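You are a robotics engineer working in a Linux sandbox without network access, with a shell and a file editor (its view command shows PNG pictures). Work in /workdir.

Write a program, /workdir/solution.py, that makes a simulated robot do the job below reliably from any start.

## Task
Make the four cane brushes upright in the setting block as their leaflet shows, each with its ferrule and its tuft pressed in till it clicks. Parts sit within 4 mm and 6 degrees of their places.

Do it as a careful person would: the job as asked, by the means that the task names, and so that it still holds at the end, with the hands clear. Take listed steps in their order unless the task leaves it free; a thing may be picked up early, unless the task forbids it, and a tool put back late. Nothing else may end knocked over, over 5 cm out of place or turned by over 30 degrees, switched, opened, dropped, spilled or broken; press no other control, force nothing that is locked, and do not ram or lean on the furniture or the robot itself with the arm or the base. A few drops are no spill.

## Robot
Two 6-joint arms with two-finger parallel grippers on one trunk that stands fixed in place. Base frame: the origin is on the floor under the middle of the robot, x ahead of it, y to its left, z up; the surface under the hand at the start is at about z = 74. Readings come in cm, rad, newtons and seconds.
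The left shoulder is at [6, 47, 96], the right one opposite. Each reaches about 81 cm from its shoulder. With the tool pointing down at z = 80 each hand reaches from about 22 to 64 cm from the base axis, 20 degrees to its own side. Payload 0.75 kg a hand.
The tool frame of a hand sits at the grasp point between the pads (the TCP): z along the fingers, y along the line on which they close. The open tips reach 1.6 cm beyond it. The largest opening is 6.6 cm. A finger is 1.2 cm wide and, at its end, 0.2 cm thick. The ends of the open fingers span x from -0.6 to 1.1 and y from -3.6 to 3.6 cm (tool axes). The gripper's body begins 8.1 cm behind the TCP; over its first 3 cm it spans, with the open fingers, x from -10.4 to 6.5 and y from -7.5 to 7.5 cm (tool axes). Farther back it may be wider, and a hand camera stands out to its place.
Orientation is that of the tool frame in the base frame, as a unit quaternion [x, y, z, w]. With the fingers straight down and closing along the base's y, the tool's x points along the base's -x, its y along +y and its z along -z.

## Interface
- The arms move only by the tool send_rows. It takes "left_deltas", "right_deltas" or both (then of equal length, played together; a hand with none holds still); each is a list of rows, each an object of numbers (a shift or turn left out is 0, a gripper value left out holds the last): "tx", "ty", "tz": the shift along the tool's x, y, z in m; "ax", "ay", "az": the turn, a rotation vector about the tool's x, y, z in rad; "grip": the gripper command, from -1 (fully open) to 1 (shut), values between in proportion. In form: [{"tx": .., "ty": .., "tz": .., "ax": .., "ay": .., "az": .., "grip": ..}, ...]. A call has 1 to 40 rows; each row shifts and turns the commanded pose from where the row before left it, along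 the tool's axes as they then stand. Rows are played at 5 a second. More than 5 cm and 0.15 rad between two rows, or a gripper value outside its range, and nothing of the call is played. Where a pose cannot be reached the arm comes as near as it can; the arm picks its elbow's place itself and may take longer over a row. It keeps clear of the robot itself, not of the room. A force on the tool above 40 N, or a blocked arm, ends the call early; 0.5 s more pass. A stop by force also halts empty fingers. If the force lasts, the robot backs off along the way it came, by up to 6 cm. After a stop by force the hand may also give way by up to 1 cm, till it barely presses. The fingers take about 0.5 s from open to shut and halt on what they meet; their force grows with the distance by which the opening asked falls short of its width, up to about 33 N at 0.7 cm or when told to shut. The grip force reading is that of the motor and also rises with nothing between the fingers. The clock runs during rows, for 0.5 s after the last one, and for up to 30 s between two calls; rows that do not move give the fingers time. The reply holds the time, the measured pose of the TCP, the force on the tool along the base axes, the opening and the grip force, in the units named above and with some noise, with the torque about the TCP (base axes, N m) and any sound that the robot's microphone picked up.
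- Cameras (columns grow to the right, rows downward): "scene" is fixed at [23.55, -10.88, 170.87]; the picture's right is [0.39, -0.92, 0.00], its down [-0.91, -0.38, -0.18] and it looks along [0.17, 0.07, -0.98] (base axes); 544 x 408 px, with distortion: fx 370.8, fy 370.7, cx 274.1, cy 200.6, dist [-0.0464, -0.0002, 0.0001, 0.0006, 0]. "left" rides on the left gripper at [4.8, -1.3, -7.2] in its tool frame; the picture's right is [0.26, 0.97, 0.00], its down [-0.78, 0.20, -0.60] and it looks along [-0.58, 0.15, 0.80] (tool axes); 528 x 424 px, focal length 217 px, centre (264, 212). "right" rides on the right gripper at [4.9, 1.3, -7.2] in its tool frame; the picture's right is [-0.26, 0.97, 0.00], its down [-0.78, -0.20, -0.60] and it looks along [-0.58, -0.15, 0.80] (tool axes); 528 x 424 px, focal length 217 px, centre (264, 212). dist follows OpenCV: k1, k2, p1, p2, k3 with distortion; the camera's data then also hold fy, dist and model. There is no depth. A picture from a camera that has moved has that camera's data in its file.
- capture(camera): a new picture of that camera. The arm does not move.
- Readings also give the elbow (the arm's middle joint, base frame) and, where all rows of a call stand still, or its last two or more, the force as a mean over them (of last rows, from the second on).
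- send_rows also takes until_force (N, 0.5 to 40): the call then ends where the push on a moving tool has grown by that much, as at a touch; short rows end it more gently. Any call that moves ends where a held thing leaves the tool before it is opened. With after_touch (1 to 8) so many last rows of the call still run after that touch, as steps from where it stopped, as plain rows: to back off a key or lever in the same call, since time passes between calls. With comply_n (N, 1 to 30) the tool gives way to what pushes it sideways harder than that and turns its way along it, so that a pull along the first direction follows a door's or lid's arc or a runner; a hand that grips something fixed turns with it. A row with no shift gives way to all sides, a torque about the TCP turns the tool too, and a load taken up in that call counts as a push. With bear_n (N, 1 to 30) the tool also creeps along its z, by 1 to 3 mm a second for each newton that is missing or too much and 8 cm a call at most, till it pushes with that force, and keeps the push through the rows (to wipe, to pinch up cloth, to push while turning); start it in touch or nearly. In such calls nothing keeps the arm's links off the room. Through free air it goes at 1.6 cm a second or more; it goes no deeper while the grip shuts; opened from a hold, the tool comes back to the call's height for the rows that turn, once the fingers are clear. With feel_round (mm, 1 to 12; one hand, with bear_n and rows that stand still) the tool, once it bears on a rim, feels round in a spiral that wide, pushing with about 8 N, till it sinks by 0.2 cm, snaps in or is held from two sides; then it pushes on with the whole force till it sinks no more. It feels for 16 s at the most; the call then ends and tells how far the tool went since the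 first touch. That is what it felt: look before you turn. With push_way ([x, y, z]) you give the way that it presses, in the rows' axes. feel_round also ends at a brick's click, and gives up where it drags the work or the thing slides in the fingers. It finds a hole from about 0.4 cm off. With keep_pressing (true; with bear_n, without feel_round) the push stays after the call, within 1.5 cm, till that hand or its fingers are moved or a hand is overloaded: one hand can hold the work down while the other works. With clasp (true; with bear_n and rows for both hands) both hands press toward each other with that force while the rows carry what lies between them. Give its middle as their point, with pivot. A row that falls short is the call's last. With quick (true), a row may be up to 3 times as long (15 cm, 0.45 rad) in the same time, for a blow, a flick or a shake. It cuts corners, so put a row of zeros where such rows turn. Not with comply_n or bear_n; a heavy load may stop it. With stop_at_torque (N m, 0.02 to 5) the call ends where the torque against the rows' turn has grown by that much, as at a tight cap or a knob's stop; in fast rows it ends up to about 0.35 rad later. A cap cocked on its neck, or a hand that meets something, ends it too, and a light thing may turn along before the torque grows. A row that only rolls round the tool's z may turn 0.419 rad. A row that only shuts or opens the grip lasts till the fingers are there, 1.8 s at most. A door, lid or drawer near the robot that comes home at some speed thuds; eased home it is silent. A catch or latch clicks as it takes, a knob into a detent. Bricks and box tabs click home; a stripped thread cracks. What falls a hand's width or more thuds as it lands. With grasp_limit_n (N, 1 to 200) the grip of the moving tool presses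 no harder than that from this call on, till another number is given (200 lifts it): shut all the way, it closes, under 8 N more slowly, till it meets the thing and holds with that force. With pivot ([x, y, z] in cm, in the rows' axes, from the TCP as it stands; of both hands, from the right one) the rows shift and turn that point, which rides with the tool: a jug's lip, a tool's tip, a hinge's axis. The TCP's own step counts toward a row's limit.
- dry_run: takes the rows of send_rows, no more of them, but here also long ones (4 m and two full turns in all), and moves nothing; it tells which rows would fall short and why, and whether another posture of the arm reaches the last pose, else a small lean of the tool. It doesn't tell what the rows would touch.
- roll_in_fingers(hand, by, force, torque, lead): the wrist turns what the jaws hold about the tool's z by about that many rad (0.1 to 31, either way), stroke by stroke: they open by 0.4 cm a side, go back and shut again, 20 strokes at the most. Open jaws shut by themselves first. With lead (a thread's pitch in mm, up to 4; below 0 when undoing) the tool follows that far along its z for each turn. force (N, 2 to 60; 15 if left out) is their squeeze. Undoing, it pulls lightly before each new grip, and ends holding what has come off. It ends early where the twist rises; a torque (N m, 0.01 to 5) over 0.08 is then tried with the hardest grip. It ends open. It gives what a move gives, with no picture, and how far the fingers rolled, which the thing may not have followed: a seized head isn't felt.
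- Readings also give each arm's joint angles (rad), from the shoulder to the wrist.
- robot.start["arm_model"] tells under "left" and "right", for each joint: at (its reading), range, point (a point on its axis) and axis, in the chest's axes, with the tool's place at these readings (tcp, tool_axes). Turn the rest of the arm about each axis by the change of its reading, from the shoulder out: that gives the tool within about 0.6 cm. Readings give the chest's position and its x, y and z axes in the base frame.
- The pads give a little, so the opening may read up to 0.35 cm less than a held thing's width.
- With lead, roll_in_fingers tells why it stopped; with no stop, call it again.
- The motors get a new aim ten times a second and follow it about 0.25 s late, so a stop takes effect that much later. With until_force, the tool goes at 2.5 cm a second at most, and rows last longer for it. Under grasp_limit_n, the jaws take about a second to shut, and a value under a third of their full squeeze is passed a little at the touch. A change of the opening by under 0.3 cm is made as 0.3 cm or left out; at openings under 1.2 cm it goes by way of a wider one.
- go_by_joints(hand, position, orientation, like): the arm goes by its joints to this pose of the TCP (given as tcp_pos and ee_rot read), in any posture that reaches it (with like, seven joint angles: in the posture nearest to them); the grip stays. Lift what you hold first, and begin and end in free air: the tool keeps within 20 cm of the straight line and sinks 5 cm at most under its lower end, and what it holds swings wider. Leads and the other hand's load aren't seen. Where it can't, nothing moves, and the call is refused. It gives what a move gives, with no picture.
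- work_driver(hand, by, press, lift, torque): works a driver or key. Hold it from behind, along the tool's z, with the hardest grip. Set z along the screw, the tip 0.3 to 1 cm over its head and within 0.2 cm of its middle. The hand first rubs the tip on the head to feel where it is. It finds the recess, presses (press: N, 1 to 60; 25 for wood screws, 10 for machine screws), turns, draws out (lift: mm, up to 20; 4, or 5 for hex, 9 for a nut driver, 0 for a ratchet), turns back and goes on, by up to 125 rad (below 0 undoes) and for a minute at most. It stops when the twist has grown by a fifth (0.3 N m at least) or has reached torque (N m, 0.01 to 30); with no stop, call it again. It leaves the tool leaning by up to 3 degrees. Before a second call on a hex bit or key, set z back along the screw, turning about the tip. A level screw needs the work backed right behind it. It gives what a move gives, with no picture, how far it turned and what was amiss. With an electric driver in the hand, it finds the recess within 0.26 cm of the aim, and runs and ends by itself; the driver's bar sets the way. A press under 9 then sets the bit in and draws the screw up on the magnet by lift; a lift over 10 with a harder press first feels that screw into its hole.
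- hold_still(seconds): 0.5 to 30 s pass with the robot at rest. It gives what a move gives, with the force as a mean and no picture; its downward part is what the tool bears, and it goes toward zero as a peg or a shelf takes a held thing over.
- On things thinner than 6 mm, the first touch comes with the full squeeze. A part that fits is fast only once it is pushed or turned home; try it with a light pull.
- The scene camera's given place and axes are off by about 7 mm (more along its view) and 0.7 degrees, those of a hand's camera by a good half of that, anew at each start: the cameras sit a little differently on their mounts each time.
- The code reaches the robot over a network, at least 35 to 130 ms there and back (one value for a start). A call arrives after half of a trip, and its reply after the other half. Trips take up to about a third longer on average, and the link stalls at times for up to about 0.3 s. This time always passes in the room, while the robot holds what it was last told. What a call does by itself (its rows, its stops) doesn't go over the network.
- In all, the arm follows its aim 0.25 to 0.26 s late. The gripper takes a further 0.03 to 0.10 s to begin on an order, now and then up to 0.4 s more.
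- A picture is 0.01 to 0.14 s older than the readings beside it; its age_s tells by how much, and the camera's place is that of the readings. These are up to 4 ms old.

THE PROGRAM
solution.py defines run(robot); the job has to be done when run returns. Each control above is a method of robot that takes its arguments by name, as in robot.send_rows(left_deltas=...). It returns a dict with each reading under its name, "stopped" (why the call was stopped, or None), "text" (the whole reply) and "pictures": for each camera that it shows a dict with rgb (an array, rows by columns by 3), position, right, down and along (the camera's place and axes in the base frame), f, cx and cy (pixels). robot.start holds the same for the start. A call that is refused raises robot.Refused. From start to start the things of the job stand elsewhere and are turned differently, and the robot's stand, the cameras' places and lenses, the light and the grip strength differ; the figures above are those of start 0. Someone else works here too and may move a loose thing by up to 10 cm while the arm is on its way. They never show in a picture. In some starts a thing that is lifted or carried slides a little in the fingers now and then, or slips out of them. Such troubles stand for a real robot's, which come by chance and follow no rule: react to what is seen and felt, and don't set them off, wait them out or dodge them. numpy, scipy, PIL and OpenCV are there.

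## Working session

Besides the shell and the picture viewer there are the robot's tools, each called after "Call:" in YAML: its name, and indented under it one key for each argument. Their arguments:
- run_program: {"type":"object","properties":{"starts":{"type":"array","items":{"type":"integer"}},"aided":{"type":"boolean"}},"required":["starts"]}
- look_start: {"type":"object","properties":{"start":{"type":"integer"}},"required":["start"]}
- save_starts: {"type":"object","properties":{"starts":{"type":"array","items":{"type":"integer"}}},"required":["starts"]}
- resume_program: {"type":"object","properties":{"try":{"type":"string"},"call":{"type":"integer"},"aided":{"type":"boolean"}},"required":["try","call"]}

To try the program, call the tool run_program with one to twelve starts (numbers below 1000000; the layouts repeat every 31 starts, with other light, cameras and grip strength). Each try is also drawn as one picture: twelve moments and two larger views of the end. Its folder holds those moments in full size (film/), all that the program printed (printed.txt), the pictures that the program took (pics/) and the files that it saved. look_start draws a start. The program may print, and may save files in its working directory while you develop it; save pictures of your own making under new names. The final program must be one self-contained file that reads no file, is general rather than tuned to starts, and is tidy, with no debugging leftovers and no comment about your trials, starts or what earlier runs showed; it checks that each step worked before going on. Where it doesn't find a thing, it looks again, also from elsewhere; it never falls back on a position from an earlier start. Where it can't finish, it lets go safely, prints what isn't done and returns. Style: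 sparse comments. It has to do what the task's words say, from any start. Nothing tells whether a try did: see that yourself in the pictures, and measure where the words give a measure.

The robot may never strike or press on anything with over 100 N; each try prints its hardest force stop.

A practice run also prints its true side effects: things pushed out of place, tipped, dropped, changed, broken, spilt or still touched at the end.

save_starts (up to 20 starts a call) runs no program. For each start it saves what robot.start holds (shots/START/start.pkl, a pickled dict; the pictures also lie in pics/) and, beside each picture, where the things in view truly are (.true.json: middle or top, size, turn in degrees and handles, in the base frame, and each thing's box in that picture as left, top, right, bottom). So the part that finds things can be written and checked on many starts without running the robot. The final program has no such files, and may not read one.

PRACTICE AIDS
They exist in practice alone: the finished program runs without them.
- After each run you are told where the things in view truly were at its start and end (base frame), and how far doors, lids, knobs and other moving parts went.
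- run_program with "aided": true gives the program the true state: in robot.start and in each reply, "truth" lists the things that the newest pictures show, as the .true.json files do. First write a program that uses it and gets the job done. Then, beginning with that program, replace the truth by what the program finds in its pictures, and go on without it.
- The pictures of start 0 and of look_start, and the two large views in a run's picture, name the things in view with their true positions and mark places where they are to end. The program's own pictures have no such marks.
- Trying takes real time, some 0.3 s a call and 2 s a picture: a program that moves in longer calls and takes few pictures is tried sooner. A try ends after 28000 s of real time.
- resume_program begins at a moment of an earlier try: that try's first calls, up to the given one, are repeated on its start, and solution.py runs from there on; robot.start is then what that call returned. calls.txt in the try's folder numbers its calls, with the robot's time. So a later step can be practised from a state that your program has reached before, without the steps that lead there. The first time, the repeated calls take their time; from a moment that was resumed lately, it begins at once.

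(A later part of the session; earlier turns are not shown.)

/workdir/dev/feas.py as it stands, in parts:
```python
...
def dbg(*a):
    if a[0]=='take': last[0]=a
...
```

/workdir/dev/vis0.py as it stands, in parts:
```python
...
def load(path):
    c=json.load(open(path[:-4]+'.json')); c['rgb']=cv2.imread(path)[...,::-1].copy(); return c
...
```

Call:
run_program:
  starts: [31,32,33,34,35,36,37,38,39,40]
  aided: true

```text
start 31: the program ran to its end; ended at 1897 s after 1160 calls; force stops 0; side effects: none; picture: runs/035_start31/film.png
truly, at the start (base frame, cm): red-bound cane middle [51.4, 13.9, 75.5], turned 145.0 degrees; copper ferrule middle [52.4, -6.7, 74.9], turned -75.0 degrees; blue-bound cane middle [44.0, 19.3, 75.5], turned 145.0 degrees; copper ferrule middle [43.3, -9.7, 74.9], turned -88.0 degrees; black-bound cane middle [55.1, 11.2, 75.5], turned 145.0 degrees; copper ferrule middle [44.7, -3.7, 74.9], turned -127.0 degrees; white-bound cane middle [47.7, 16.6, 75.5], turned 145.0 degrees; copper ferrule middle [51.6, -20.5, 74.9], turned -80.0 degrees; flax tuft middle [48.3, -30.7, 79.0], turned -106.0 degrees; iris leaf tuft middle [38.4, -27.7, 79.0], turned -106.0 degrees; pine needle tuft middle [53.3, -32.1, 79.0], turned -106.0 degrees; coconut fibre tuft middle [43.4, -29.2, 79.0], turned -106.0 degrees; tuft holder middle [45.9, -29.9, 75.1], turned -106.0 degrees; cane rest middle [49.4, 15.3, 74.6], turned -126.0 degrees; black thumb nut middle [45.2, -46.1, 74.8], turned -90.0 degrees; black thumb nut middle [50.8, -46.1, 74.8], turned -90.0 degrees
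truly, at the end (base frame, cm): red-bound cane middle [60.7, 1.0, 79.7], turned 39.0 degrees; copper ferrule middle [52.3, -7.0, 74.9], turned -73.0 degrees; blue-bound cane middle [60.7, -4.9, 79.7], turned -84.0 degrees; copper ferrule middle [60.7, 1.0, 83.9], turned -21.0 degrees; black-bound cane middle [54.2, 11.8, 75.6], turned -37.0 degrees; copper ferrule middle [53.2, -5.2, 74.9], turned 46.0 degrees; white-bound cane middle [47.0, 17.0, 75.6], turned 144.0 degrees; copper ferrule middle [36.6, -6.0, 74.9], turned -83.0 degrees; flax tuft middle [60.7, 1.0, 87.7], turned 39.0 degrees; iris leaf tuft middle [38.5, -27.7, 79.0], turned -106.0 degrees; pine needle tuft middle [53.4, -32.2, 79.0], turned -107.0 degrees; coconut fibre tuft middle [43.4, -29.2, 79.0], turned -106.0 degrees; tuft holder middle [45.9, -30.0, 75.1], turned -106.0 degrees; black thumb nut middle [45.2, -46.1, 74.8], turned -90.0 degrees; black thumb nut middle [50.8, -46.1, 74.8], turned -90.0 degrees; black thumb nut middle [45.2, -51.5, 74.8], turned -90.0 degrees
Trouble with the red brush: released for practice.
Trouble with the blue brush: released for practice.
Trouble with the blue brush: the blue cane had to be moved first.
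Trouble with the red brush: released for practice.
Trouble with the red brush: the ferrule had to be moved first.
Trouble with the red brush: the ferrule had to be moved first.
Trouble with the blue brush: released for practice.
Trouble with the blue brush: the ferrule had to be moved first.
Trouble with the blue brush: the ferrule had to be moved first.
Trouble with the blue brush: the ferrule had to be moved first.
Trouble with the blue brush: the ferrule had to be moved first.
Trouble with the blue brush: the ferrule had to be moved first.
Trouble with the blue brush: the ferrule had to be moved first.
Trouble with the blue brush: the ferrule had to be moved first.
Trouble with the blue brush: the ferrule had to be moved first.
Trouble with the blue brush: the ferrule had to be moved first.
Trouble with the red brush: released for practice.
Trouble with the red brush: the flax tuft had to be moved first.
Trouble with the red brush: the flax tuft had to be moved first.
Not done: the ferrule of the blue brush, the tuft of the blue brush.

start 32: the program ran to its end; ended at 3988 s after 1857 calls; force stops 0; side effects: none; picture: runs/035_start32/film.png
truly, at the start (base frame, cm): red-bound cane middle [54.2, 15.3, 75.5], turned 168.0 degrees; copper ferrule middle [53.2, -8.9, 74.9], turned -62.0 degrees; blue-bound cane middle [45.3, 17.4, 75.5], turned 168.0 degrees; copper ferrule middle [44.2, -1.6, 74.9], turned -86.0 degrees; black-bound cane middle [58.7, 14.3, 75.5], turned 168.0 degrees; copper ferrule middle [43.7, -6.0, 74.9], turned -92.0 degrees; white-bound cane middle [49.7, 16.4, 75.5], turned 168.0 degrees; copper ferrule middle [53.5, -18.0, 74.9], turned -64.0 degrees; flax tuft middle [47.5, -28.2, 79.0], turned -80.0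 degrees; iris leaf tuft middle [37.2, -30.1, 79.0], turned -80.0 degrees; pine needle tuft middle [52.6, -27.3, 79.0], turned -80.0 degrees; coconut fibre tuft middle [42.4, -29.1, 79.0], turned -80.0 degrees; tuft holder middle [44.9, -28.7, 75.1], turned -80.0 degrees; cane rest middle [51.8, 15.9, 74.6], turned -103.0 degrees; black thumb nut middle [45.2, -46.1, 74.8], turned -90.0 degrees
truly, at the end (base frame, cm): red-bound cane middle [54.1, 15.4, 75.6], turned 168.0 degrees; copper ferrule middle [53.2, -8.9, 74.9], turned -62.0 degrees; blue-bound cane middle [60.0, -6.4, 81.9], turned -147.0 degrees; copper ferrule middle [44.2, -1.6, 74.9], turned -86.0 degrees; black-bound cane middle [39.5, 4.7, 75.0], turned -132.0 degrees; copper ferrule middle [43.7, -6.0, 74.9], turned -92.0 degrees; white-bound cane middle [49.7, 16.4, 75.6], turned 168.0 degrees; copper ferrule middle [53.5, -18.0, 74.9], turned -64.0 degrees; flax tuft middle [47.5, -28.2, 79.0], turned -80.0 degrees; iris leaf tuft middle [37.2, -30.1, 79.0], turned -80.0 degrees; pine needle tuft middle [52.6, -27.3, 79.0], turned -80.0 degrees; coconut fibre tuft middle [42.4, -29.1, 79.0], turned -80.0 degrees; tuft holder middle [44.9, -28.7, 75.1], turned -80.0 degrees; black thumb nut middle [45.2, -46.1, 74.8], turned -90.0 degrees; black thumb nut middle [50.8, -46.1, 74.8], turned -90.0 degrees; black thumb nut middle [45.2, -51.5, 74.8], turned -90.0 degrees
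Trouble with the blue brush: released for practice.
Trouble with the blue brush: no blue cane is to be found.
Trouble with the blue brush: no blue cane is to be found.
Trouble with the blue brush: no blue cane is to be found.
Trouble with the blue brush: no blue cane is to be found.
Trouble with the blue brush: no blue cane is to be found.
Trouble with the blue brush: no blue cane is to be found.
Trouble with the blue brush: no blue cane is to be found.
Trouble with the blue brush: no blue cane is to be found.
Trouble with the blue brush: no blue cane is to be found.
Trouble with the black brush: released for practice.
Trouble with the black brush: no black cane is to be found.
Trouble with the black brush: no black cane is to be found.
Trouble with the black brush: no black cane is to be found.
Trouble with the black brush: no black cane is to be found.
Trouble with the black brush: no black cane is to be found.
Trouble with the black brush: no black cane is to be found.
Trouble with the black brush: no black cane is to be found.
Trouble with the black brush: no black cane is to be found.
Trouble with the black brush: no black cane is to be found.
Not done: the cane of the blue brush, the ferrule of the blue brush, the tuft of the blue brush, the cane of the black brush, the ferrule of the black brush, the tuft of the black brush.

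start 33: the program ran to its end; ended at 2561 s after 1218 calls; force stops 0; side effects: none; picture: runs/035_start33/film.png
truly, at the start (base frame, cm): red-bound cane middle [49.4, 13.4, 75.5], turned 161.0 degrees; copper ferrule middle [53.9, 2.9, 74.9], turned -54.0 degrees; blue-bound cane middle [40.8, 16.4, 75.5], turned 161.0 degrees; copper ferrule middle [43.5, -10.4, 74.9], turned -127.0 degrees; black-bound cane middle [53.8, 11.8, 75.5], turned 161.0 degrees; copper ferrule middle [46.2, 2.3, 74.9], turned -74.0 degrees; white-bound cane middle [45.1, 14.9, 75.5], turned 161.0 degrees; copper ferrule middle [48.7, -13.0, 74.9], turned -121.0 degrees; flax tuft middle [54.8, -31.7, 79.0], turned -113.0 degrees; iris leaf tuft middle [45.3, -27.5, 79.0], turned -113.0 degrees; pine needle tuft middle [59.6, -33.7, 79.0], turned -113.0 degrees; coconut fibre tuft middle [50.1, -29.6, 79.0], turned -113.0 degrees; cane rest middle [47.1, 14.2, 74.6], turned -110.0 degrees; tuft holder middle [52.5, -30.6, 75.1], turned -113.0 degrees; black thumb nut middle [45.2, -46.1, 74.8], turned -90.0 degrees; black thumb nut middle [45.2, -51.5, 74.8], turned -90.0 degrees
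truly, at the end (base frame, cm): red-bound cane middle [49.2, 13.5, 75.6], turned 162.0 degrees; copper ferrule middle [53.9, 2.9, 74.9], turned -54.0 degrees; blue-bound cane middle [40.5, 16.5, 75.6], turned 162.0 degrees; copper ferrule middle [55.5, -10.5, 74.9], turned -48.0 degrees; black-bound cane middle [60.7, -11.0, 79.7], turned -145.0 degrees; copper ferrule middle [60.7, -11.0, 83.9], turned -58.0 degrees; white-bound cane middle [50.4, -18.2, 74.9], turned 143.0 degrees; copper ferrule middle [48.7, -13.0, 74.9], turned -121.0 degrees; flax tuft middle [54.5, -31.8, 79.0], turned -114.0 degrees; iris leaf tuft middle [45.0, -27.5, 79.0], turned -114.0 degrees; pine needle tuft middle [45.4, -23.4, 75.1], turned -94.0 degrees; coconut fibre tuft middle [49.7, -29.6, 79.0], turned -114.0 degrees; black thumb nut middle [45.2, -46.1, 74.8], turned -90.0 degrees; tuft holder middle [52.1, -30.7, 75.1], turned -114.0 degrees; black thumb nut middle [50.8, -46.1, 74.8], turned -90.0 degrees; black thumb nut middle [45.2, -51.5, 74.8], turned -90.0 degrees
Trouble with the black brush: released for practice.
Trouble with the white brush: released for practice.
Trouble with the white brush: no white cane is to be found.
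Trouble with the white brush: no white cane is to be found.
Trouble with the white brush: no white cane is to be found.
Trouble with the white brush: no white cane is to be found.
Trouble with the white brush: no white cane is to be found.
Trouble with the white brush: no white cane is to be found.
Trouble with the white brush: no white cane is to be found.
Trouble with the white brush: no white cane is to be found.
Trouble with the white brush: no white cane is to be found.
Trouble with the black brush: released for practice.
Trouble with the black brush: released for practice.
Trouble with the black brush: no hand gets at the pine tuft.
Trouble with the black brush: no hand gets at the pine tuft.
Trouble with the black brush: no hand gets at the pine tuft.
Trouble with the black brush: no hand gets at the pine tuft.
Trouble with the black brush: no hand gets at the pine tuft.
Trouble with the black brush: no hand gets at the pine tuft.
Trouble with the black brush: no hand gets at the pine tuft.
Trouble with the black brush: no hand gets at the pine tuft.
Trouble with the black brush: no hand gets at the pine tuft.
Not done: the tuft of the black brush, the cane of the white brush, the ferrule of the white brush, the tuft of the white brush.

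start 34: the program ran to its end; ended at 4166 s after 2222 calls; force stops 0; side effects: none; picture: runs/035_start34/film.png
truly, at the start (base frame, cm): red-bound cane middle [48.9, 14.6, 75.5], turned -143.0 degrees; copper ferrule middle [52.4, -1.0, 74.9], turned -54.0 degrees; blue-bound cane middle [41.5, 9.1, 75.5], turned -143.0 degrees; copper ferrule middle [53.5, -11.1, 74.9], turned -127.0 degrees; black-bound cane middle [52.5, 17.3, 75.5], turned -143.0 degrees; copper ferrule middle [44.4, -12.3, 74.9], turned -88.0 degrees; white-bound cane middle [45.2, 11.8, 75.5], turned -143.0 degrees; copper ferrule middle [42.6, -6.1, 74.9], turned -118.0 degrees; flax tuft middle [61.8, -34.2, 79.0], turned -111.0 degrees; iris leaf tuft middle [52.1, -30.4, 79.0], turned -111.0 degrees; pine needle tuft middle [66.6, -36.1, 79.0], turned -111.0 degrees; coconut fibre tuft middle [56.9, -32.3, 79.0], turned -111.0 degrees; cane rest middle [46.8, 13.1, 74.6], turned -53.0 degrees; tuft holder middle [59.4, -33.3, 75.1], turned -111.0 degrees; black thumb nut middle [45.2, -46.1, 74.8], turned -90.0 degrees; black thumb nut middle [45.2, -51.5, 74.8], turned -90.0 degrees
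truly, at the end (base frame, cm): red-bound cane middle [60.7, 1.0, 79.7], turned -150.0 degrees; copper ferrule middle [60.7, -4.9, 83.9], turned -79.0 degrees; blue-bound cane middle [60.7, -5.0, 79.7], turned -85.0 degrees; copper ferrule middle [53.5, -11.1, 74.9], turned -127.0 degrees; black-bound cane middle [52.5, 17.3, 75.5], turned -143.0 degrees; copper ferrule middle [52.9, -9.4, 74.9], turned -71.0 degrees; white-bound cane middle [45.1, 11.8, 75.5], turned -143.0 degrees; copper ferrule middle [60.7, 1.1, 83.9], turned -22.0 degrees; flax tuft middle [65.2, -10.7, 77.0], turned 34.0 degrees; iris leaf tuft middle [60.3, -7.5, 81.1], turned -88.0 degrees; pine needle tuft middle [66.4, -36.3, 79.0], turned -112.0 degrees; coconut fibre tuft middle [56.8, -32.3, 79.0], turned -104.0 degrees; black thumb nut middle [45.2, -46.1, 74.8], turned -90.0 degrees; black thumb nut middle [50.8, -46.1, 74.8], turned -90.0 degrees; black thumb nut middle [45.2, -51.5, 74.8], turned -90.0 degrees; cane rest middle [46.8, 13.1, 74.6], turned -53.0 degrees
Trouble with the red brush: released for practice.
Trouble with the blue brush: released for practice.
Trouble with the red brush: released for practice.
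Trouble with the blue brush: released for practice.
Trouble with the blue brush: released for practice.
Trouble with the blue brush: no iris tuft is to be found.
Trouble with the blue brush: no iris tuft is to be found.
Trouble with the blue brush: no iris tuft is to be found.
Trouble with the blue brush: no iris tuft is to be found.
Trouble with the blue brush: no iris tuft is to be found.
Trouble with the blue brush: no iris tuft is to be found.
Trouble with the blue brush: no iris tuft is to be found.
Trouble with the blue brush: no iris tuft is to be found.
Trouble with the blue brush: no iris tuft is to be found.
Trouble with the red brush: released for practice.
Trouble with the red brush: no flax tuft is to be found.
Trouble with the red brush: no flax tuft is to be found.
Trouble with the red brush: no flax tuft is to be found.
Trouble with the red brush: no flax tuft is to be found.
Trouble with the red brush: no hand gets at the flax tuft.
Trouble with the red brush: no flax tuft is to be found.
Trouble with the red brush: no hand gets at the flax tuft.
Trouble with the red brush: no hand gets at the flax tuft.
Trouble with the red brush: no flax tuft is to be found.
Not done: the tuft of the red brush, the tuft of the blue brush.

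start 35: the program ran to its end; ended at 3435 s after 1769 calls; force stops 0; side effects: none; picture: runs/035_start35/film.png
truly, at the start (base frame, cm): red-bound cane middle [53.6, 15.1, 75.5], turned 176.0 degrees; copper ferrule middle [43.3, -4.4, 74.9], turned -77.0 degrees; blue-bound cane middle [44.4, 15.8, 75.5], turned 176.0 degrees; copper ferrule middle [51.9, -11.6, 74.9], turned -110.0 degrees; black-bound cane middle [58.1, 14.7, 75.5], turned 176.0 degrees; copper ferrule middle [48.4, -7.5, 74.9], turned -87.0 degrees; white-bound cane middle [49.0, 15.4, 75.5], turned 176.0 degrees; copper ferrule middle [42.4, -11.8, 74.9], turned -110.0 degrees; flax tuft middle [51.4, -26.5, 79.0], turned -107.0 degrees; iris leaf tuft middle [41.5, -23.5, 79.0], turned -107.0 degrees; pine needle tuft middle [56.4, -27.9, 79.0], turned -107.0 degrees; coconut fibre tuft middle [46.4, -25.0, 79.0], turned -107.0 degrees; tuft holder middle [48.9, -25.7, 75.1], turned -107.0 degrees; cane rest middle [51.1, 15.3, 74.6], turned -95.0 degrees; black thumb nut middle [45.2, -46.1, 74.8], turned -90.0 degrees; black thumb nut middle [45.2, -51.5, 74.8], turned -90.0 degrees
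truly, at the end (base frame, cm): red-bound cane middle [52.6, 15.4, 75.6], turned 177.0 degrees; copper ferrule middle [60.8, -11.0, 83.9], turned -44.0 degrees; blue-bound cane middle [43.4, 16.0, 75.6], turned 178.0 degrees; copper ferrule middle [51.9, -11.6, 74.9], turned -111.0 degrees; black-bound cane middle [60.7, -11.0, 79.7], turned -90.0 degrees; copper ferrule middle [48.4, -7.5, 74.9], turned -87.0 degrees; white-bound cane middle [59.5, -18.5, 81.9], turned -72.0 degrees; copper ferrule middle [49.8, -11.4, 74.9], turned -114.0 degrees; flax tuft middle [50.9, -26.5, 79.0], turned -106.0 degrees; iris leaf tuft middle [41.0, -23.5, 79.0], turned -107.0 degrees; pine needle tuft middle [54.5, -10.1, 75.1], turned -13.0 degrees; coconut fibre tuft middle [45.9, -25.0, 79.0], turned -107.0 degrees; tuft holder middle [48.4, -25.8, 75.1], turned -107.0 degrees; black thumb nut middle [45.2, -46.1, 74.8], turned -90.0 degrees; black thumb nut middle [50.8, -46.1, 74.8], turned -90.0 degrees; black thumb nut middle [45.2, -51.5, 74.8], turned -90.0 degrees
Trouble with the black brush: released for practice.
Trouble with the white brush: released for practice.
Trouble with the white brush: no white cane is to be found.
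Trouble with the white brush: no white cane is to be found.
Trouble with the white brush: no white cane is to be found.
Trouble with the white brush: no white cane is to be found.
Trouble with the white brush: no white cane is to be found.
Trouble with the white brush: no white cane is to be found.
Trouble with the white brush: no white cane is to be found.
Trouble with the white brush: no white cane is to be found.
Trouble with the white brush: no white cane is to be found.
Trouble with the black brush: released for practice.
Trouble with the black brush: released for practice.
Trouble with the black brush: no pine tuft is to be found.
Trouble with the black brush: no pine tuft is to be found.
Trouble with the black brush: no pine tuft is to be found.
Trouble with the black brush: no pine tuft is to be found.
The pine tuft is not on the black brush.
Trouble with the black brush: no hand gets at the pine tuft.
Trouble with the black brush: no hand gets at the pine tuft.
Trouble with the black brush: no hand gets at the pine tuft.
Trouble with the black brush: no hand gets at the pine tuft.
Not done: the tuft of the black brush, the cane of the white brush, the ferrule of the white brush, the tuft of the white brush.

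start 36: the program ran to its end; ended at 1767 s after 1058 calls; force stops 0; side effects: ferrule on the floor; picture: runs/035_start36/film.png
truly, at the start (base frame, cm): red-bound cane middle [54.1, 16.6, 75.5], turned -169.0 degrees; copper ferrule middle [43.3, -0.6, 74.9], turned -96.0 degrees; blue-bound cane middle [45.0, 15.1, 75.5], turned -169.0 degrees; copper ferrule middle [52.9, 4.0, 74.9], turned -57.0 degrees; black-bound cane middle [58.6, 17.4, 75.5], turned -169.0 degrees; copper ferrule middle [53.4, -7.8, 74.9], turned -75.0 degrees; white-bound cane middle [49.5, 15.8, 75.5], turned -169.0 degrees; copper ferrule middle [51.3, -17.5, 74.9], turned -63.0 degrees; flax tuft middle [45.4, -26.2, 79.0], turned -97.0 degrees; iris leaf tuft middle [35.1, -24.9, 79.0], turned -97.0 degrees; pine needle tuft middle [50.6, -26.8, 79.0], turned -97.0 degrees; coconut fibre tuft middle [40.2, -25.5, 79.0], turned -97.0 degrees; cane rest middle [51.6, 16.2, 74.6], turned -80.0 degrees; tuft holder middle [42.8, -25.8, 75.1], turned -97.0 degrees
truly, at the end (base frame, cm): red-bound cane middle [60.7, 1.0, 79.7], turned -162.0 degrees; blue-bound cane middle [44.5, 14.9, 75.6], turned 9.0 degrees; copper ferrule middle [52.1, -25.4, 77.1], turned 30.0 degrees; black-bound cane middle [60.7, -11.0, 79.7], turned 101.0 degrees; copper ferrule middle [36.8, -6.0, 74.9], turned -65.0 degrees; white-bound cane middle [49.5, 15.9, 75.6], turned -169.0 degrees; copper ferrule middle [60.7, 1.0, 83.9], turned 11.0 degrees; flax tuft middle [44.1, -23.2, 76.9], turned 145.0 degrees; iris leaf tuft middle [35.0, -24.9, 79.0], turned -97.0 degrees; pine needle tuft middle [50.5, -26.8, 79.0], turned -94.0 degrees; coconut fibre tuft middle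 [40.2, -25.6, 79.0], turned -96.0 degrees; tuft holder middle [42.8, -25.8, 75.1], turned -97.0 degrees; black thumb nut middle [45.2, -46.1, 74.8], turned -90.0 degrees; black thumb nut middle [50.8, -46.1, 74.8], turned -90.0 degrees; black thumb nut middle [45.2, -51.5, 74.8], turned -90.0 degrees; black thumb nut middle [50.8, -51.5, 74.8], turned -90.0 degrees
Trouble with the red brush: released for practice.
Trouble with the black brush: released for practice.
Trouble with the red brush: released for practice.
Trouble with the black brush: released for practice.
Trouble with the black brush: the ferrule had to be moved first.
Trouble with the black brush: the ferrule had to be moved first.
Trouble with the black brush: the ferrule had to be moved first.
Trouble with the black brush: the ferrule had to be moved first.
Trouble with the black brush: the ferrule had to be moved first.
Trouble with the black brush: the ferrule had to be moved first.
Trouble with the black brush: the ferrule had to be moved first.
Trouble with the black brush: the ferrule had to be moved first.
Trouble with the black brush: the ferrule had to be moved first.
Trouble with the red brush: released for practice.
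Trouble with the red brush: no hand gets at the flax tuft.
Trouble with the red brush: no hand gets at the flax tuft.
Trouble with the red brush: no hand gets at the flax tuft.
Trouble with the red brush: no hand gets at the flax tuft.
Trouble with the red brush: no hand gets at the flax tuft.
Trouble with the red brush: no hand gets at the flax tuft.
Trouble with the red brush: no hand gets at the flax tuft.
Trouble with the red brush: no hand gets at the flax tuft.
Trouble with the red brush: no hand gets at the flax tuft.
Not done: the tuft of the red brush, the ferrule of the black brush, the tuft of the black brush.

start 37: the program ran to its end; ended at 1057 s after 566 calls; force stops 0; side effects: none; picture: runs/035_start37/film.png
truly, at the start (base frame, cm): red-bound cane middle [57.0, 19.4, 75.5], turned -173.0 degrees; copper ferrule middle [52.1, 3.7, 74.9], turned -123.0 degrees; blue-bound cane middle [47.8, 18.3, 75.5], turned -173.0 degrees; copper ferrule middle [50.6, -3.1, 74.9], turned -70.0 degrees; black-bound cane middle [61.6, 19.9, 75.5], turned -173.0 degrees; copper ferrule middle [43.5, -11.9, 74.9], turned -94.0 degrees; white-bound cane middle [52.4, 18.8, 75.5], turned -173.0 degrees; copper ferrule middle [44.2, -3.4, 74.9], turned -84.0 degrees; flax tuft middle [44.8, -26.5, 79.0], turned -110.0 degrees; iris leaf tuft middle [35.1, -22.9, 79.0], turned -110.0 degrees; pine needle tuft middle [49.7, -28.3, 79.0], turned -110.0 degrees; coconut fibre tuft middle [40.0, -24.7, 79.0], turned -110.0 degrees; tuft holder middle [42.4, -25.6, 75.1], turned -110.0 degrees; black thumb nut middle [45.2, -46.1, 74.8], turned -90.0 degrees; black thumb nut middle [50.8, -46.1, 74.8], turned -90.0 degrees; cane rest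 middle [54.5, 19.1, 74.6], turned -83.0 degrees
truly, at the end (base frame, cm): red-bound cane middle [60.7, 1.0, 79.7], turned 128.0 degrees; copper ferrule middle [52.1, 3.7, 74.9], turned -123.0 degrees; blue-bound cane middle [47.7, 18.3, 75.6], turned -172.0 degrees; copper ferrule middle [50.4, -3.0, 74.9], turned -72.0 degrees; black-bound cane middle [73.3, 19.1, 75.0], turned 15.0 degrees; copper ferrule middle [60.7, 1.0, 83.9], turned -41.0 degrees; white-bound cane middle [52.3, 18.9, 75.6], turned -172.0 degrees; copper ferrule middle [44.2, -3.4, 74.9], turned -84.0 degrees; flax tuft middle [38.3, -19.8, 75.1], turned 47.0 degrees; iris leaf tuft middle [35.1, -22.9, 79.0], turned -110.0 degrees; pine needle tuft middle [49.7, -28.3, 79.0], turned -110.0 degrees; coconut fibre tuft middle [40.0, -24.7, 79.0], turned -110.0 degrees; tuft holder middle [42.4, -25.6, 75.1], turned -110.0 degrees; cane rest middle [54.4, 19.1, 74.6], turned -83.0 degrees; black thumb nut middle [50.8, -51.5, 74.8], turned -90.0 degrees; brass bearing block middle [50.7, -57.0, 75.1], turned -79.0 degrees
Trouble with the red brush: released for practice.
Trouble with the black brush: released for practice.
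Trouble with the black brush: no hand gets at the black cane.
Trouble with the black brush: no hand gets at the black cane.
Trouble with the black brush: no hand gets at the black cane.
Trouble with the black brush: no hand gets at the black cane.
Trouble with the black brush: no hand gets at the black cane.
Trouble with the black brush: no hand gets at the black cane.
Trouble with the black brush: no hand gets at the black cane.
Trouble with the black brush: no hand gets at the black cane.
Trouble with the black brush: no hand gets at the black cane.
Trouble with the red brush: released for practice.
Trouble with the red brush: released for practice.
Trouble with the red brush: no hand gets at the flax tuft.
Trouble with the red brush: no hand gets at the flax tuft.
Trouble with the red brush: no hand gets at the flax tuft.
Trouble with the red brush: no hand gets at the flax tuft.
Trouble with the red brush: no hand gets at the flax tuft.
Trouble with the red brush: no hand gets at the flax tuft.
Trouble with the red brush: no hand gets at the flax tuft.
Trouble with the red brush: no hand gets at the flax tuft.
Trouble with the red brush: no hand gets at the flax tuft.
Not done: the tuft of the red brush, the cane of the black brush, the ferrule of the black brush, the tuft of the black brush.

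start 38: the program ran to its end; ended at 2498 s after 1190 calls; force stops 0; side effects: none; picture: runs/035_start38/film.png
truly, at the start (base frame, cm): red-bound cane middle [47.4, 14.4, 75.5], turned 171.0 degrees; copper ferrule middle [54.2, 2.8, 74.9], turned -67.0 degrees; blue-bound cane middle [38.4, 16.0, 75.5], turned 171.0 degrees; copper ferrule middle [49.0, -5.3, 74.9], turned -67.0 degrees; black-bound cane middle [52.0, 13.6, 75.5], turned 171.0 degrees; copper ferrule middle [53.2, -3.4, 74.9], turned -112.0 degrees; white-bound cane middle [42.9, 15.2, 75.5], turned 171.0 degrees; copper ferrule middle [60.1, -27.3, 74.9], turned -126.0 degrees; flax tuft middle [47.3, -26.9, 79.0], turned -67.0 degrees; iris leaf tuft middle [37.7, -31.0, 79.0], turned -67.0 degrees; pine needle tuft middle [52.1, -24.9, 79.0], turned -67.0 degrees; coconut fibre tuft middle [42.5, -29.0, 79.0], turned -67.0 degrees; tuft holder middle [44.9, -27.9, 75.1], turned -67.0 degrees; cane rest middle [45.0, 14.8, 74.6], turned -100.0 degrees; black thumb nut middle [45.2, -46.1, 74.8], turned -90.0 degrees; black thumb nut middle [50.8, -46.1, 74.8], turned -90.0 degrees
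truly, at the end (base frame, cm): red-bound cane middle [47.4, 14.4, 75.6], turned 171.0 degrees; copper ferrule middle [54.2, 2.8, 74.9], turned -67.0 degrees; blue-bound cane middle [38.3, 16.0, 75.6], turned 171.0 degrees; copper ferrule middle [49.0, -5.3, 74.9], turned -67.0 degrees; black-bound cane middle [67.8, 12.8, 75.0], turned -175.0 degrees; copper ferrule middle [53.2, -3.4, 74.9], turned -112.0 degrees; white-bound cane middle [59.4, -18.6, 81.9], turned -91.0 degrees; copper ferrule middle [60.1, -27.3, 74.9], turned -126.0 degrees; flax tuft middle [47.3, -26.9, 79.0], turned -67.0 degrees; iris leaf tuft middle [37.7, -31.0, 79.0], turned -67.0 degrees; pine needle tuft middle [52.1, -24.9, 79.0], turned -67.0 degrees; coconut fibre tuft middle [42.5, -29.0, 79.0], turned -67.0 degrees; tuft holder middle [44.9, -27.9, 75.1], turned -67.0 degrees; black thumb nut middle [45.2, -46.1, 74.8], turned -90.0 degrees; black thumb nut middle [50.8, -46.1, 74.8], turned -90.0 degrees; black thumb nut middle [45.2, -51.5, 74.8], turned -90.0 degrees
Trouble with the black brush: released for practice.
Trouble with the black brush: no hand gets at the black cane.
Trouble with the black brush: no hand gets at the black cane.
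Trouble with the black brush: no hand gets at the black cane.
Trouble with the black brush: no hand gets at the black cane.
Trouble with the black brush: no hand gets at the black cane.
Trouble with the black brush: no hand gets at the black cane.
Trouble with the black brush: no hand gets at the black cane.
Trouble with the black brush: no hand gets at the black cane.
Trouble with the black brush: no hand gets at the black cane.
Trouble with the white brush: released for practice.
Trouble with the white brush: no white cane is to be found.
Trouble with the white brush: no white cane is to be found.
Trouble with the white brush: no white cane is to be found.
Trouble with the white brush: no white cane is to be found.
Trouble with the white brush: no white cane is to be found.
Trouble with the white brush: no white cane is to be found.
Trouble with the white brush: no white cane is to be found.
Trouble with the white brush: no white cane is to be found.
Trouble with the white brush: no white cane is to be found.
Not done: the cane of the black brush, the ferrule of the black brush, the tuft of the black brush, the cane of the white brush, the ferrule of the white brush, the tuft of the white brush.

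start 39: the program ran to its end; ended at 1806 s after 1096 calls; force stops 0; side effects: none; picture: runs/035_start39/film.png
truly, at the start (base frame, cm): red-bound cane middle [50.2, 13.9, 75.5], turned 158.0 degrees; copper ferrule middle [45.5, 3.1, 74.9], turned -62.0 degrees; blue-bound cane middle [41.7, 17.6, 75.5], turned 158.0 degrees; copper ferrule middle [45.0, -1.0, 74.9], turned -60.0 degrees; black-bound cane middle [54.4, 12.1, 75.5], turned 158.0 degrees; copper ferrule middle [52.1, -10.4, 74.9], turned -114.0 degrees; white-bound cane middle [45.9, 15.8, 75.5], turned 158.0 degrees; copper ferrule middle [45.1, -8.4, 74.9], turned -54.0 degrees; flax tuft middle [65.2, -35.9, 79.0], turned -111.0 degrees; iris leaf tuft middle [55.5, -32.1, 79.0], turned -111.0 degrees; pine needle tuft middle [70.1, -37.7, 79.0], turned -111.0 degrees; coconut fibre tuft middle [60.4, -34.0, 79.0], turned -111.0 degrees; cane rest middle [47.8, 14.9, 74.6], turned -113.0 degrees; black thumb nut middle [45.2, -46.1, 74.8], turned -90.0 degrees; black thumb nut middle [50.8, -46.1, 74.8], turned -90.0 degrees; tuft holder middle [62.8, -34.9, 75.1], turned -111.0 degrees
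truly, at the end (base frame, cm): red-bound cane middle [49.7, 14.3, 75.6], turned 158.0 degrees; copper ferrule middle [48.1, -21.4, 74.9], turned -134.0 degrees; blue-bound cane middle [60.7, -5.0, 79.7], turned 124.0 degrees; copper ferrule middle [58.3, -6.4, 77.7], turned -157.0 degrees; black-bound cane middle [53.9, 12.5, 75.6], turned 158.0 degrees; copper ferrule middle [60.7, -16.9, 83.9], turned -141.0 degrees; white-bound cane middle [60.7, -17.0, 79.7], turned -105.0 degrees; copper ferrule middle [60.7, -5.0, 83.9], turned -64.0 degrees; flax tuft middle [64.8, -36.0, 79.0], turned -110.0 degrees; iris leaf tuft middle [60.7, -5.0, 87.7], turned 90.0 degrees; pine needle tuft middle [69.8, -37.8, 79.0], turned -110.0 degrees; coconut fibre tuft middle [68.5, -25.5, 75.1], turned -99.0 degrees; black thumb nut middle [45.2, -46.1, 74.8], turned -90.0 degrees; black thumb nut middle [50.8, -46.1, 74.8], turned -90.0 degrees; black thumb nut middle [45.2, -51.5, 74.8], turned -90.0 degrees; cane rest middle [47.4, 15.3, 74.6], turned -113.0 degrees
Trouble with the blue brush: released for practice.
Trouble with the blue brush: the blue cane had to be moved first.
Trouble with the white brush: released for practice.
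Trouble with the blue brush: released for practice.
The ferrule is not on the blue brush.
Trouble with the white brush: released for practice.
Trouble with the white brush: the ferrule had to be moved first.
Trouble with the white brush: the ferrule had to be moved first.
Trouble with the blue brush: released for practice.
Trouble with the white brush: released for practice.
Trouble with the white brush: no hand gets at the coconut tuft.
Trouble with the white brush: no hand gets at the coconut tuft.
Trouble with the white brush: no hand gets at the coconut tuft.
Trouble with the white brush: no hand gets at the coconut tuft.
Trouble with the white brush: no hand gets at the coconut tuft.
Trouble with the white brush: no hand gets at the coconut tuft.
Trouble with the white brush: no hand gets at the coconut tuft.
Trouble with the white brush: no hand gets at the coconut tuft.
Trouble with the white brush: no hand gets at the coconut tuft.
Not done: the tuft of the white brush.

start 40: the program ran to its end; ended at 1636 s after 961 calls; force stops 0; side effects: none; picture: runs/035_start40/film.png
truly, at the start (base frame, cm): red-bound cane middle [52.6, 15.4, 75.5], turned 158.0 degrees; copper ferrule middle [53.5, -0.1, 74.9], turned -82.0 degrees; blue-bound cane middle [44.1, 19.0, 75.5], turned 158.0 degrees; copper ferrule middle [50.4, -6.7, 74.9], turned -111.0 degrees; black-bound cane middle [56.8, 13.7, 75.5], turned 158.0 degrees; copper ferrule middle [53.5, -16.8, 74.9], turned -91.0 degrees; white-bound cane middle [48.4, 17.2, 75.5], turned 158.0 degrees; copper ferrule middle [47.2, -13.7, 74.9], turned -94.0 degrees; flax tuft middle [57.0, -30.0, 79.0], turned -94.0 degrees; iris leaf tuft middle [46.7, -29.2, 79.0], turned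 -94.0 degrees; pine needle tuft middle [62.2, -30.3, 79.0], turned -94.0 degrees; coconut fibre tuft middle [51.8, -29.6, 79.0], turned -94.0 degrees; cane rest middle [50.3, 16.4, 74.6], turned -113.0 degrees; tuft holder middle [54.4, -29.8, 75.1], turned -94.0 degrees
truly, at the end (base frame, cm): red-bound cane middle [60.7, 1.0, 79.7], turned -146.0 degrees; copper ferrule middle [53.4, -0.1, 74.9], turned -82.0 degrees; blue-bound cane middle [43.9, 19.1, 75.5], turned 159.0 degrees; copper ferrule middle [60.7, -17.0, 83.9], turned -159.0 degrees; black-bound cane middle [56.7, 13.8, 75.6], turned 158.0 degrees; copper ferrule middle [53.5, -16.8, 74.9], turned -91.0 degrees; white-bound cane middle [60.7, -17.0, 79.7], turned -134.0 degrees; copper ferrule middle [36.4, 1.3, 74.9], turned 110.0 degrees; flax tuft middle [56.8, -30.0, 79.0], turned -94.0 degrees; iris leaf tuft middle [46.4, -29.3, 79.0], turned -93.0 degrees; pine needle tuft middle [62.0, -30.3, 79.0], turned -94.0 degrees; coconut fibre tuft middle [59.3, -24.9, 75.1], turned -73.0 degrees; black thumb nut middle [45.2, -46.1, 74.8], turned -90.0 degrees; tuft holder middle [54.2, -29.8, 75.1], turned -94.0 degrees; black thumb nut middle [50.8, -46.1, 74.8], turned -90.0 degrees; black thumb nut middle [45.2, -51.5, 74.8], turned -90.0 degrees
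Trouble with the red brush: released for practice.
Trouble with the white brush: the left arm stopped in row 11 (left hand): the held thing left the tool; the commanded pose is now the measured one.
Trouble with the white brush: released for practice.
Trouble with the red brush: released for practice.
Trouble with the red brush: the ferrule had to be moved first.
Trouble with the red brush: the ferrule had to be moved first.
Trouble with the red brush: the ferrule had to be moved first.
Trouble with the red brush: the ferrule had to be moved first.
Trouble with the red brush: the ferrule had to be moved first.
Trouble with the red brush: the ferrule had to be moved first.
Trouble with the red brush: the ferrule had to be moved first.
Trouble with the red brush: the ferrule had to be moved first.
Trouble with the red brush: the ferrule had to be moved first.
Trouble with the white brush: released for practice.
Trouble with the white brush: released for practice.
Trouble with the white brush: no hand gets at the coconut tuft.
Trouble with the white brush: no hand gets at the coconut tuft.
Trouble with the white brush: no hand gets at the coconut tuft.
Trouble with the white brush: no hand gets at the coconut tuft.
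Trouble with the white brush: no hand gets at the coconut tuft.
Trouble with the white brush: no hand gets at the coconut tuft.
Trouble with the white brush: no hand gets at the coconut tuft.
Trouble with the white brush: no hand gets at the coconut tuft.
Trouble with the white brush: no hand gets at the coconut tuft.
Not done: the ferrule of the red brush, the tuft of the red brush, the tuft of the white brush.
```

```bash
cd /workdir; grep -E "PRACTICE|found cane black|examined black" runs/035_start32/dbg.txt | tail -32 | head -7 | sed -E 's/ +/ /g' | cut -c1-260; echo; grep -E "PRACTICE|found cane white|examined white" runs/035_start33/dbg.txt | head -8 | sed -E 's/ +/ /g' | cut -c1-260; echo; grep -E "PRACTICE|examined fer|take . *.* ferrule|TROUBLE" runs/035_start40/dbg.txt | sed -n '7,20p' | sed -E 's/ +/ /g' | cut -c1-190;  echo; grep -E "PRACTICE|examined fer|take . *.* ferrule|TROUBLE" runs/035_start36/dbg.txt | sed -n '9,22p' | sed -E 's/ +/ /g' | cut -c1-190
```

```text
2613.0 #1229 found cane black [(0.84, '[42.85 2.09 74.94]/[-47.9 42.1 0.1]', '<[39.5, 4.7, 75.0] -132 90>')]
2653.7 #1235 examined black cane [] [42.85 2.09 74.94]/[-47.9 42.1 0.1] False <[39.5, 4.7, 75.0] -132 90>
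2670.1 #1244 examined black cane [] [42.85 2.09 74.94]/[-47.9 42.1 0.1] False <[39.5, 4.7, 75.0] -132 90>
2721.1 #1274 found cane black [(0.81, '[42.93 2.08 74.82]/[-47.7 42.2 0.3]', '<[39.5, 4.7, 75.0] -132 90>')]
2748.6 #1280 examined black cane [] [42.93 2.08 74.82]/[-47.7 42.2 0.3] False <[39.5, 4.7, 75.0] -132 90>
2834.2 #1331 found cane black [(0.84, '[42.77 2.14 74.98]/[-47.8 42.2 0.2]', '<[39.5, 4.7, 75.0] -132 90>')]
2875.2 #1337 examined black cane [] [42.77 2.14 74.98]/[-47.8 42.2 0.2] False <[39.5, 4.7, 75.0] -132 90>

 62.8 #37 found cane white [(0.64, '[46.66 20.98 75.54]/[-18.5 -71.5 0.5]', '<[45.1, 14.9, 75.5] 161 90>')]
 131.7 #68 PRACTICE release black cane [53.57 14.3 81.81]
 302.6 #170 examined white cane [0.54 0.28 0.18 0.2 ] [46.66 20.98 75.54]/[-18.5 -71.5 0.5] [46.85 20.91 75.55]/[-20.8 -69.2 -0.2] <[44.9, 15.0, 75.6] 162 90>
 366.8 #207 PRACTICE release white cane [ 58.49 -15.33 89.99]
 396.2 #223 examined white cane [] [ 58.47 -15.4 81.42]/[ 0.3 0.4 89.5] False <[58.1, -16.8, 81.9] -74 0>
 446.0 #252 found cane white [(0.31, '[ 66.97 -18.69 75.7 ]/[-68.7 21.3 -0.3]', '<[60.7, -11.0, 79.7] -145 0>')]
 549.9 #303 found cane white [(0.32, '[ 61.99 -31.25 74.99]/[-68.7 21.3 -0.8]', '<[58.1, -16.8, 81.9] -74 0>')]
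 629.5 #335 found cane white [(0.38, '[ 43.79 -23.3 74.94]/[ 67. -23. -0.8]', '<[58.1, -16.8, 81.9] -74 0>')]

 516.2 #319 take right ferrule 4.7 (55, 9, 3.8, array([ 0.9 , 0.75, 1.88, 1.14, -0.65, -0.58]))
 547.4 #336 PRACTICE release ferrule [57.24 0.41 90.55]
 552.5 #339 TROUBLE released for practice
 569.8 #350 examined ferrule [0.7] [48.9 -6.64 74.33]/[ 0.3 0.6 89.3] [48.87 -6.46 73.96]/[ 0.1 -0.2 89.8] <[50.4, -6.7, 74.9] -111 0>
 569.8 #350 take right ferrule inf False
 569.8 #350 take left ferrule 3.5 (45, -32, 3.8, array([ 0.97, 1.09, 0.97, -0.75, 0.43, 0.98]))
 644.4 #395 TROUBLE the ferrule had to be moved first
 667.0 #406 examined ferrule [0.71 0.51] [35.19 -6.15 74.1 ]/[-1.1 1.6 88.1] [35.43 -6.07 73.97]/[-0.7 1.2 88.7] <[36.8, -6.1, 74.9] -84 0>
 667.0 #406 take right ferrule inf False
 667.0 #406 take left ferrule 1.2 (15, -64, 3.8, array([ 1.05, 0.99, 0.99, 0.01, 0.86, -0.1 ]))
 710.2 #433 TROUBLE the ferrule had to be moved first
 731.9 #444 examined ferrule [0.71 0.51] [35.19 -6.05 74.19]/[-1.1 0.9 88.6] [35.23 -6.01 73.91]/[ 0.2 -0.7 89.3] <[36.7, -6.2, 74.9] -82 0>
 731.9 #444 take right ferrule inf False
 731.9 #444 take left ferrule 1.3 (15, -63, 3.8, array([ 1.05, 1.01, 0.94, 0. , 0.92, -0.09]))

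 665.2 #412 examined ferrule [] [46.6 10.83 86.51]/[ -1.5 -21.9 68. ] False <[52.9, 4.0, 74.9] -57 0>
 739.4 #450 examined ferrule [0.71 0.24] [ 53.13 -18.21 74.19]/[-1.2 -0.1 88.8] [ 53.24 -18.11 73.94]/[-0.9 1.1 88.6] <[51.3, -17.5, 74.9] -63 0>
 739.4 #450 take right ferrule 6.0 (50, -40, 3.8, array([ 0.88, 1. , 1.23, -1.03, 1.2 , 2.11]))
 829.8 #512 examined ferrule [0.83] [54.77 3.46 74.2 ]/[-1.4 -0.8 88.4] [54.82 3.44 74.01]/[-1.4 1.5 87.9] <[52.9, 4.0, 74.9] -57 0>
 829.8 #512 take right ferrule 5.8 (50, 22, 3.8, array([ 0.95, 1.12, 0.98, -1.08, 0.5 , 1.34]))
 855.6 #529 PRACTICE release ferrule [ 61.23 -12.89 91.27]
 859.8 #532 TROUBLE released for practice
 874.5 #543 examined ferrule [0.84] [55.31 -8.26 74.03]/[-1.2 0.1 88.8] [55.28 -8.44 74.07]/[-1. 1.1 88.5] <[53.4, -7.8, 74.9] -75 0>
 874.5 #543 take right ferrule inf False
 874.5 #543 take left ferrule 6.1 (45, -48, 3.8, array([ 0.88, 1.19, 0.78, -0.11, 0.35, 0.08]))
 920.7 #572 TROUBLE the ferrule had to be moved first
 942.4 #583 examined ferrule [0.76] [38.51 -6.61 74.14]/[-0.1 0.9 89.1] [38.47 -6.5 73.99]/[-0.8 0. 89.2] <[36.6, -6.1, 74.9] -43 0>
 942.4 #583 take right ferrule inf False
 942.4 #583 take left ferrule 1.2 (15, -61, 3.8, array([ 1.06, 1. , 0.97, -0.03, 0.9 , -0.08]))
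```

```bash
cd /workdir && cat dev/feas.py | head -40; python3 - <<'E'
import pickle
D=pickle.load(open('/workdir/runs/035_start37/dbg.pkl','rb'))
v=D['views'][max(D['views'])]; print(v['truth'][:2])
E
grep -h "take right.*tuft inf\|take left.*cane inf" -B1 runs/035_start3[3579]/dbg.txt runs/035_start38/dbg.txt runs/035_start40/dbg.txt | grep examined | awk '!s[$4 $5 $(NF-4)]++' | sed -E 's/ +/ /g' | cut -c1-200
```

```text
import sys
exec(open('dev/lib.py').read())
cv2.setNumThreads(1)
def truth_pose(t,length):
    c=np.array(t['centre'],float); a=heading(t['yaw']+90) if t['tilt']>45 else UP
    return upright(c-a*length/2,a)
last=[None]
def dbg(*a):
    if a[0]=='take': last[0]=a
Job.pick=lambda *a: None
for s in map(int,sys.argv[1:]):
    J=Job(Rb(s)); room=J.room; room.block=pose(None,[60.7,-8,BLOCK_TOP]); th={}
    sc=View(J.robot.start['pictures']['scene']); nb,Bs=find_fixture(sc,BLOCK,BLOCK_TOP); nl,L=find_fixture(sc,LEAFLET,TABLE+.5); room.leaflet=room.block@inv(Bs)@L if nb>80 else L; print(s,int(nb),int(nl),room.leaflet[:2,3],round(bearing(L[:3,0])),end=' ')
    for f in glob.glob(f'shots/{s}/pics/*.true.json'):
        d=json.load(open(f))
        for t in (d if isinstance(d,list) else d['things']): th[t['name'],tuple(t['centre'])]=t
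    for t in th.values():
        n=t['name']
        if 'bound' in n: room.parts.append(Part(CANE,n.split('-')[0],shifted(truth_pose(t,10.2),[0.3,0,-0.2])))
        elif 'ferrule' in n: room.parts.append(Part(FERRULE,'',truth_pose(t,1.8)))
        elif 'tuft' in n and 'holder' not in n: room.parts.append(Part(TUFT,n.split()[0],truth_pose(t,8.5)))
    room.note_holder(); J.brushes=[Brush(c,carry(room.block,[0,y,0])) for c,y in zip(TUFT_FOR,HOLES)]
    def park(arm):
        place = arm.pivots[0] * [0, 0.7, 0] + [36, 0, TABLE + 25]; arm.q=arm.posture(pose(pointing(arm.radial(place), 20), place))
    park(J.left); park(J.right); out=''
    for shape in SHAPES:
        out+=' |'
        for b in J.brushes:
            ps=[p for p in room.parts if p.shape is shape and p.colour==b.colour_of(shape) and not p.fixed]
            if not ps: out+=' -'; room.parts.append(Part(shape,b.colour_of(shape),b.seat(shape))); room.parts[-1].fixed=True; continue
            p=min(ps,key=lambda p:p.middle[0]); costs=J.insertion_costs(b,p)
            ok=J.take(J.left,p,3.7,{75:0,90:0,105:0}) if shape is CANE else J.take(J.right,p,shape.hold,costs)
            out+=' %s%s'%(last[0][3],"/%d/%d/%s"%last[0][4][:3] if ok else '@%d,%d'%tuple(p.middle[:2]))
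            p.T=b.seat(shape); p.fixed=True
    print(out,flush=True)
[{'name': 'red-bound cane', 'centre': [60.7, 1.0, 79.7], 'size': [1.9, 1.9, 10.2], 'yaw': 128.0, 'tilt': 0, 'foot_top_z': [74.6, 84.8]}, {'name': 'copper ferrule', 'centre': [52.1, 3.7, 74.9], 'size': [1.9, 1.9, 1.8], 'yaw': -123.0, 'tilt': 0, 'foot_top_z': [74.0, 75.8]}]
2365.5 #1136 examined pine tuft [0.58 0.33 0.29 0.08] [ 49.64 -22.75 74.79]/[-79.7 9.2 4.6] [ 49.41 -22.68 74.93]/[-80.1 8.9 4.3] <[45.4, -23.4, 75.1] -94 85>
3361.2 #1732 examined pine tuft [0.72 0.28] [55.99 -5.76 74.67]/[-16.7 -72.5 4.9] [55.98 -5.68 74.57]/[-15.8 -73.5 4.9] <[54.5, -10.1, 75.1] -13 85>
 262.6 #133 examined red cane [0.81 0.07 0.05 0.04] [51.72 0.08 75.2 ]/[-19.5 -70.5 -0.3] [51.75 0.16 74.97]/[-18.7 -71.3 0.2] <[51.7, -6.0, 75.0] -19 90>
 425.4 #240 examined black cane [ 0.67 0.18 0.05 0.02 -0. ] [61.24 21.47 78.76]/[ 23.3 -61.9 14.8] [70.22 25.26 75.05]/[ 15.3 -74.7 0.2] <[54.4, 19.1, 74.6] -83 0>
 442.4 #249 examined black cane [0.75 0.06 0.05] [70.22 25.26 75.05]/[ 15.3 -74.7 0.2] [70.21 25.27 75.05]/[ 15.8 -74.2 -0.4] <[73.3, 19.1, 75.0] 15 90>
 861.5 #486 examined flax tuft [0.5 0.2 0.17 0.22 0.11] [ 39.97 -21.29 74.7 ]/[-50.9 38.8 4.3] [ 39.77 -21.12 74.68]/[-50.1 39.6 4.7] <[38.3, -19.8, 75.1] 47 85>
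 258.8 #135 examined blue cane [0.76 0.23 0.19 0.14] [52.19 4.86 75.06]/[ 29.7 -60.3 -0.4] [52.23 4.91 75.03]/[ 29.1 -60.9 -0.3] <[54.4, 0.1, 74.9] -150 90>
1635.0 #1007 examined coconut tuft [0.5 0.26 0.03] [ 60.59 -30.36 81.25]/[-0.2 0.5 89.5] [ 64.18 -24.74 74.87]/[ 78.6 -10.5 4.5] <[64.8, -36.0, 79.0] -110 0>
1650.5 #1015 examined coconut tuft [0.63 0.3 0.23 0.19 0.09] [ 64.18 -24.74 74.87]/[ 78.6 -10.5 4.5] [ 64.53 -24.77 74.76]/[79.1 -9.6 5. ] <[68.5, -25.5, 75.1] -99 85>
 342.2 #165 examined black cane [0.79] [67.42 18.92 74.87]/[ 4.1 -85.8 0.6] [67.17 19.03 75.08]/[ 6. -84. 0.5] <[67.8, 12.8, 75.0] -175 90>
1465.5 #880 examined coconut tuft [0.61 0.24 0.21 0.2 ] [ 53.81 -26.3 74.67]/[70.9 18.6 4.5] [ 53.75 -26.23 74.8 ]/[70.7 18.8 4.6] <[59.3, -24.9, 75.1] -73 85>
```

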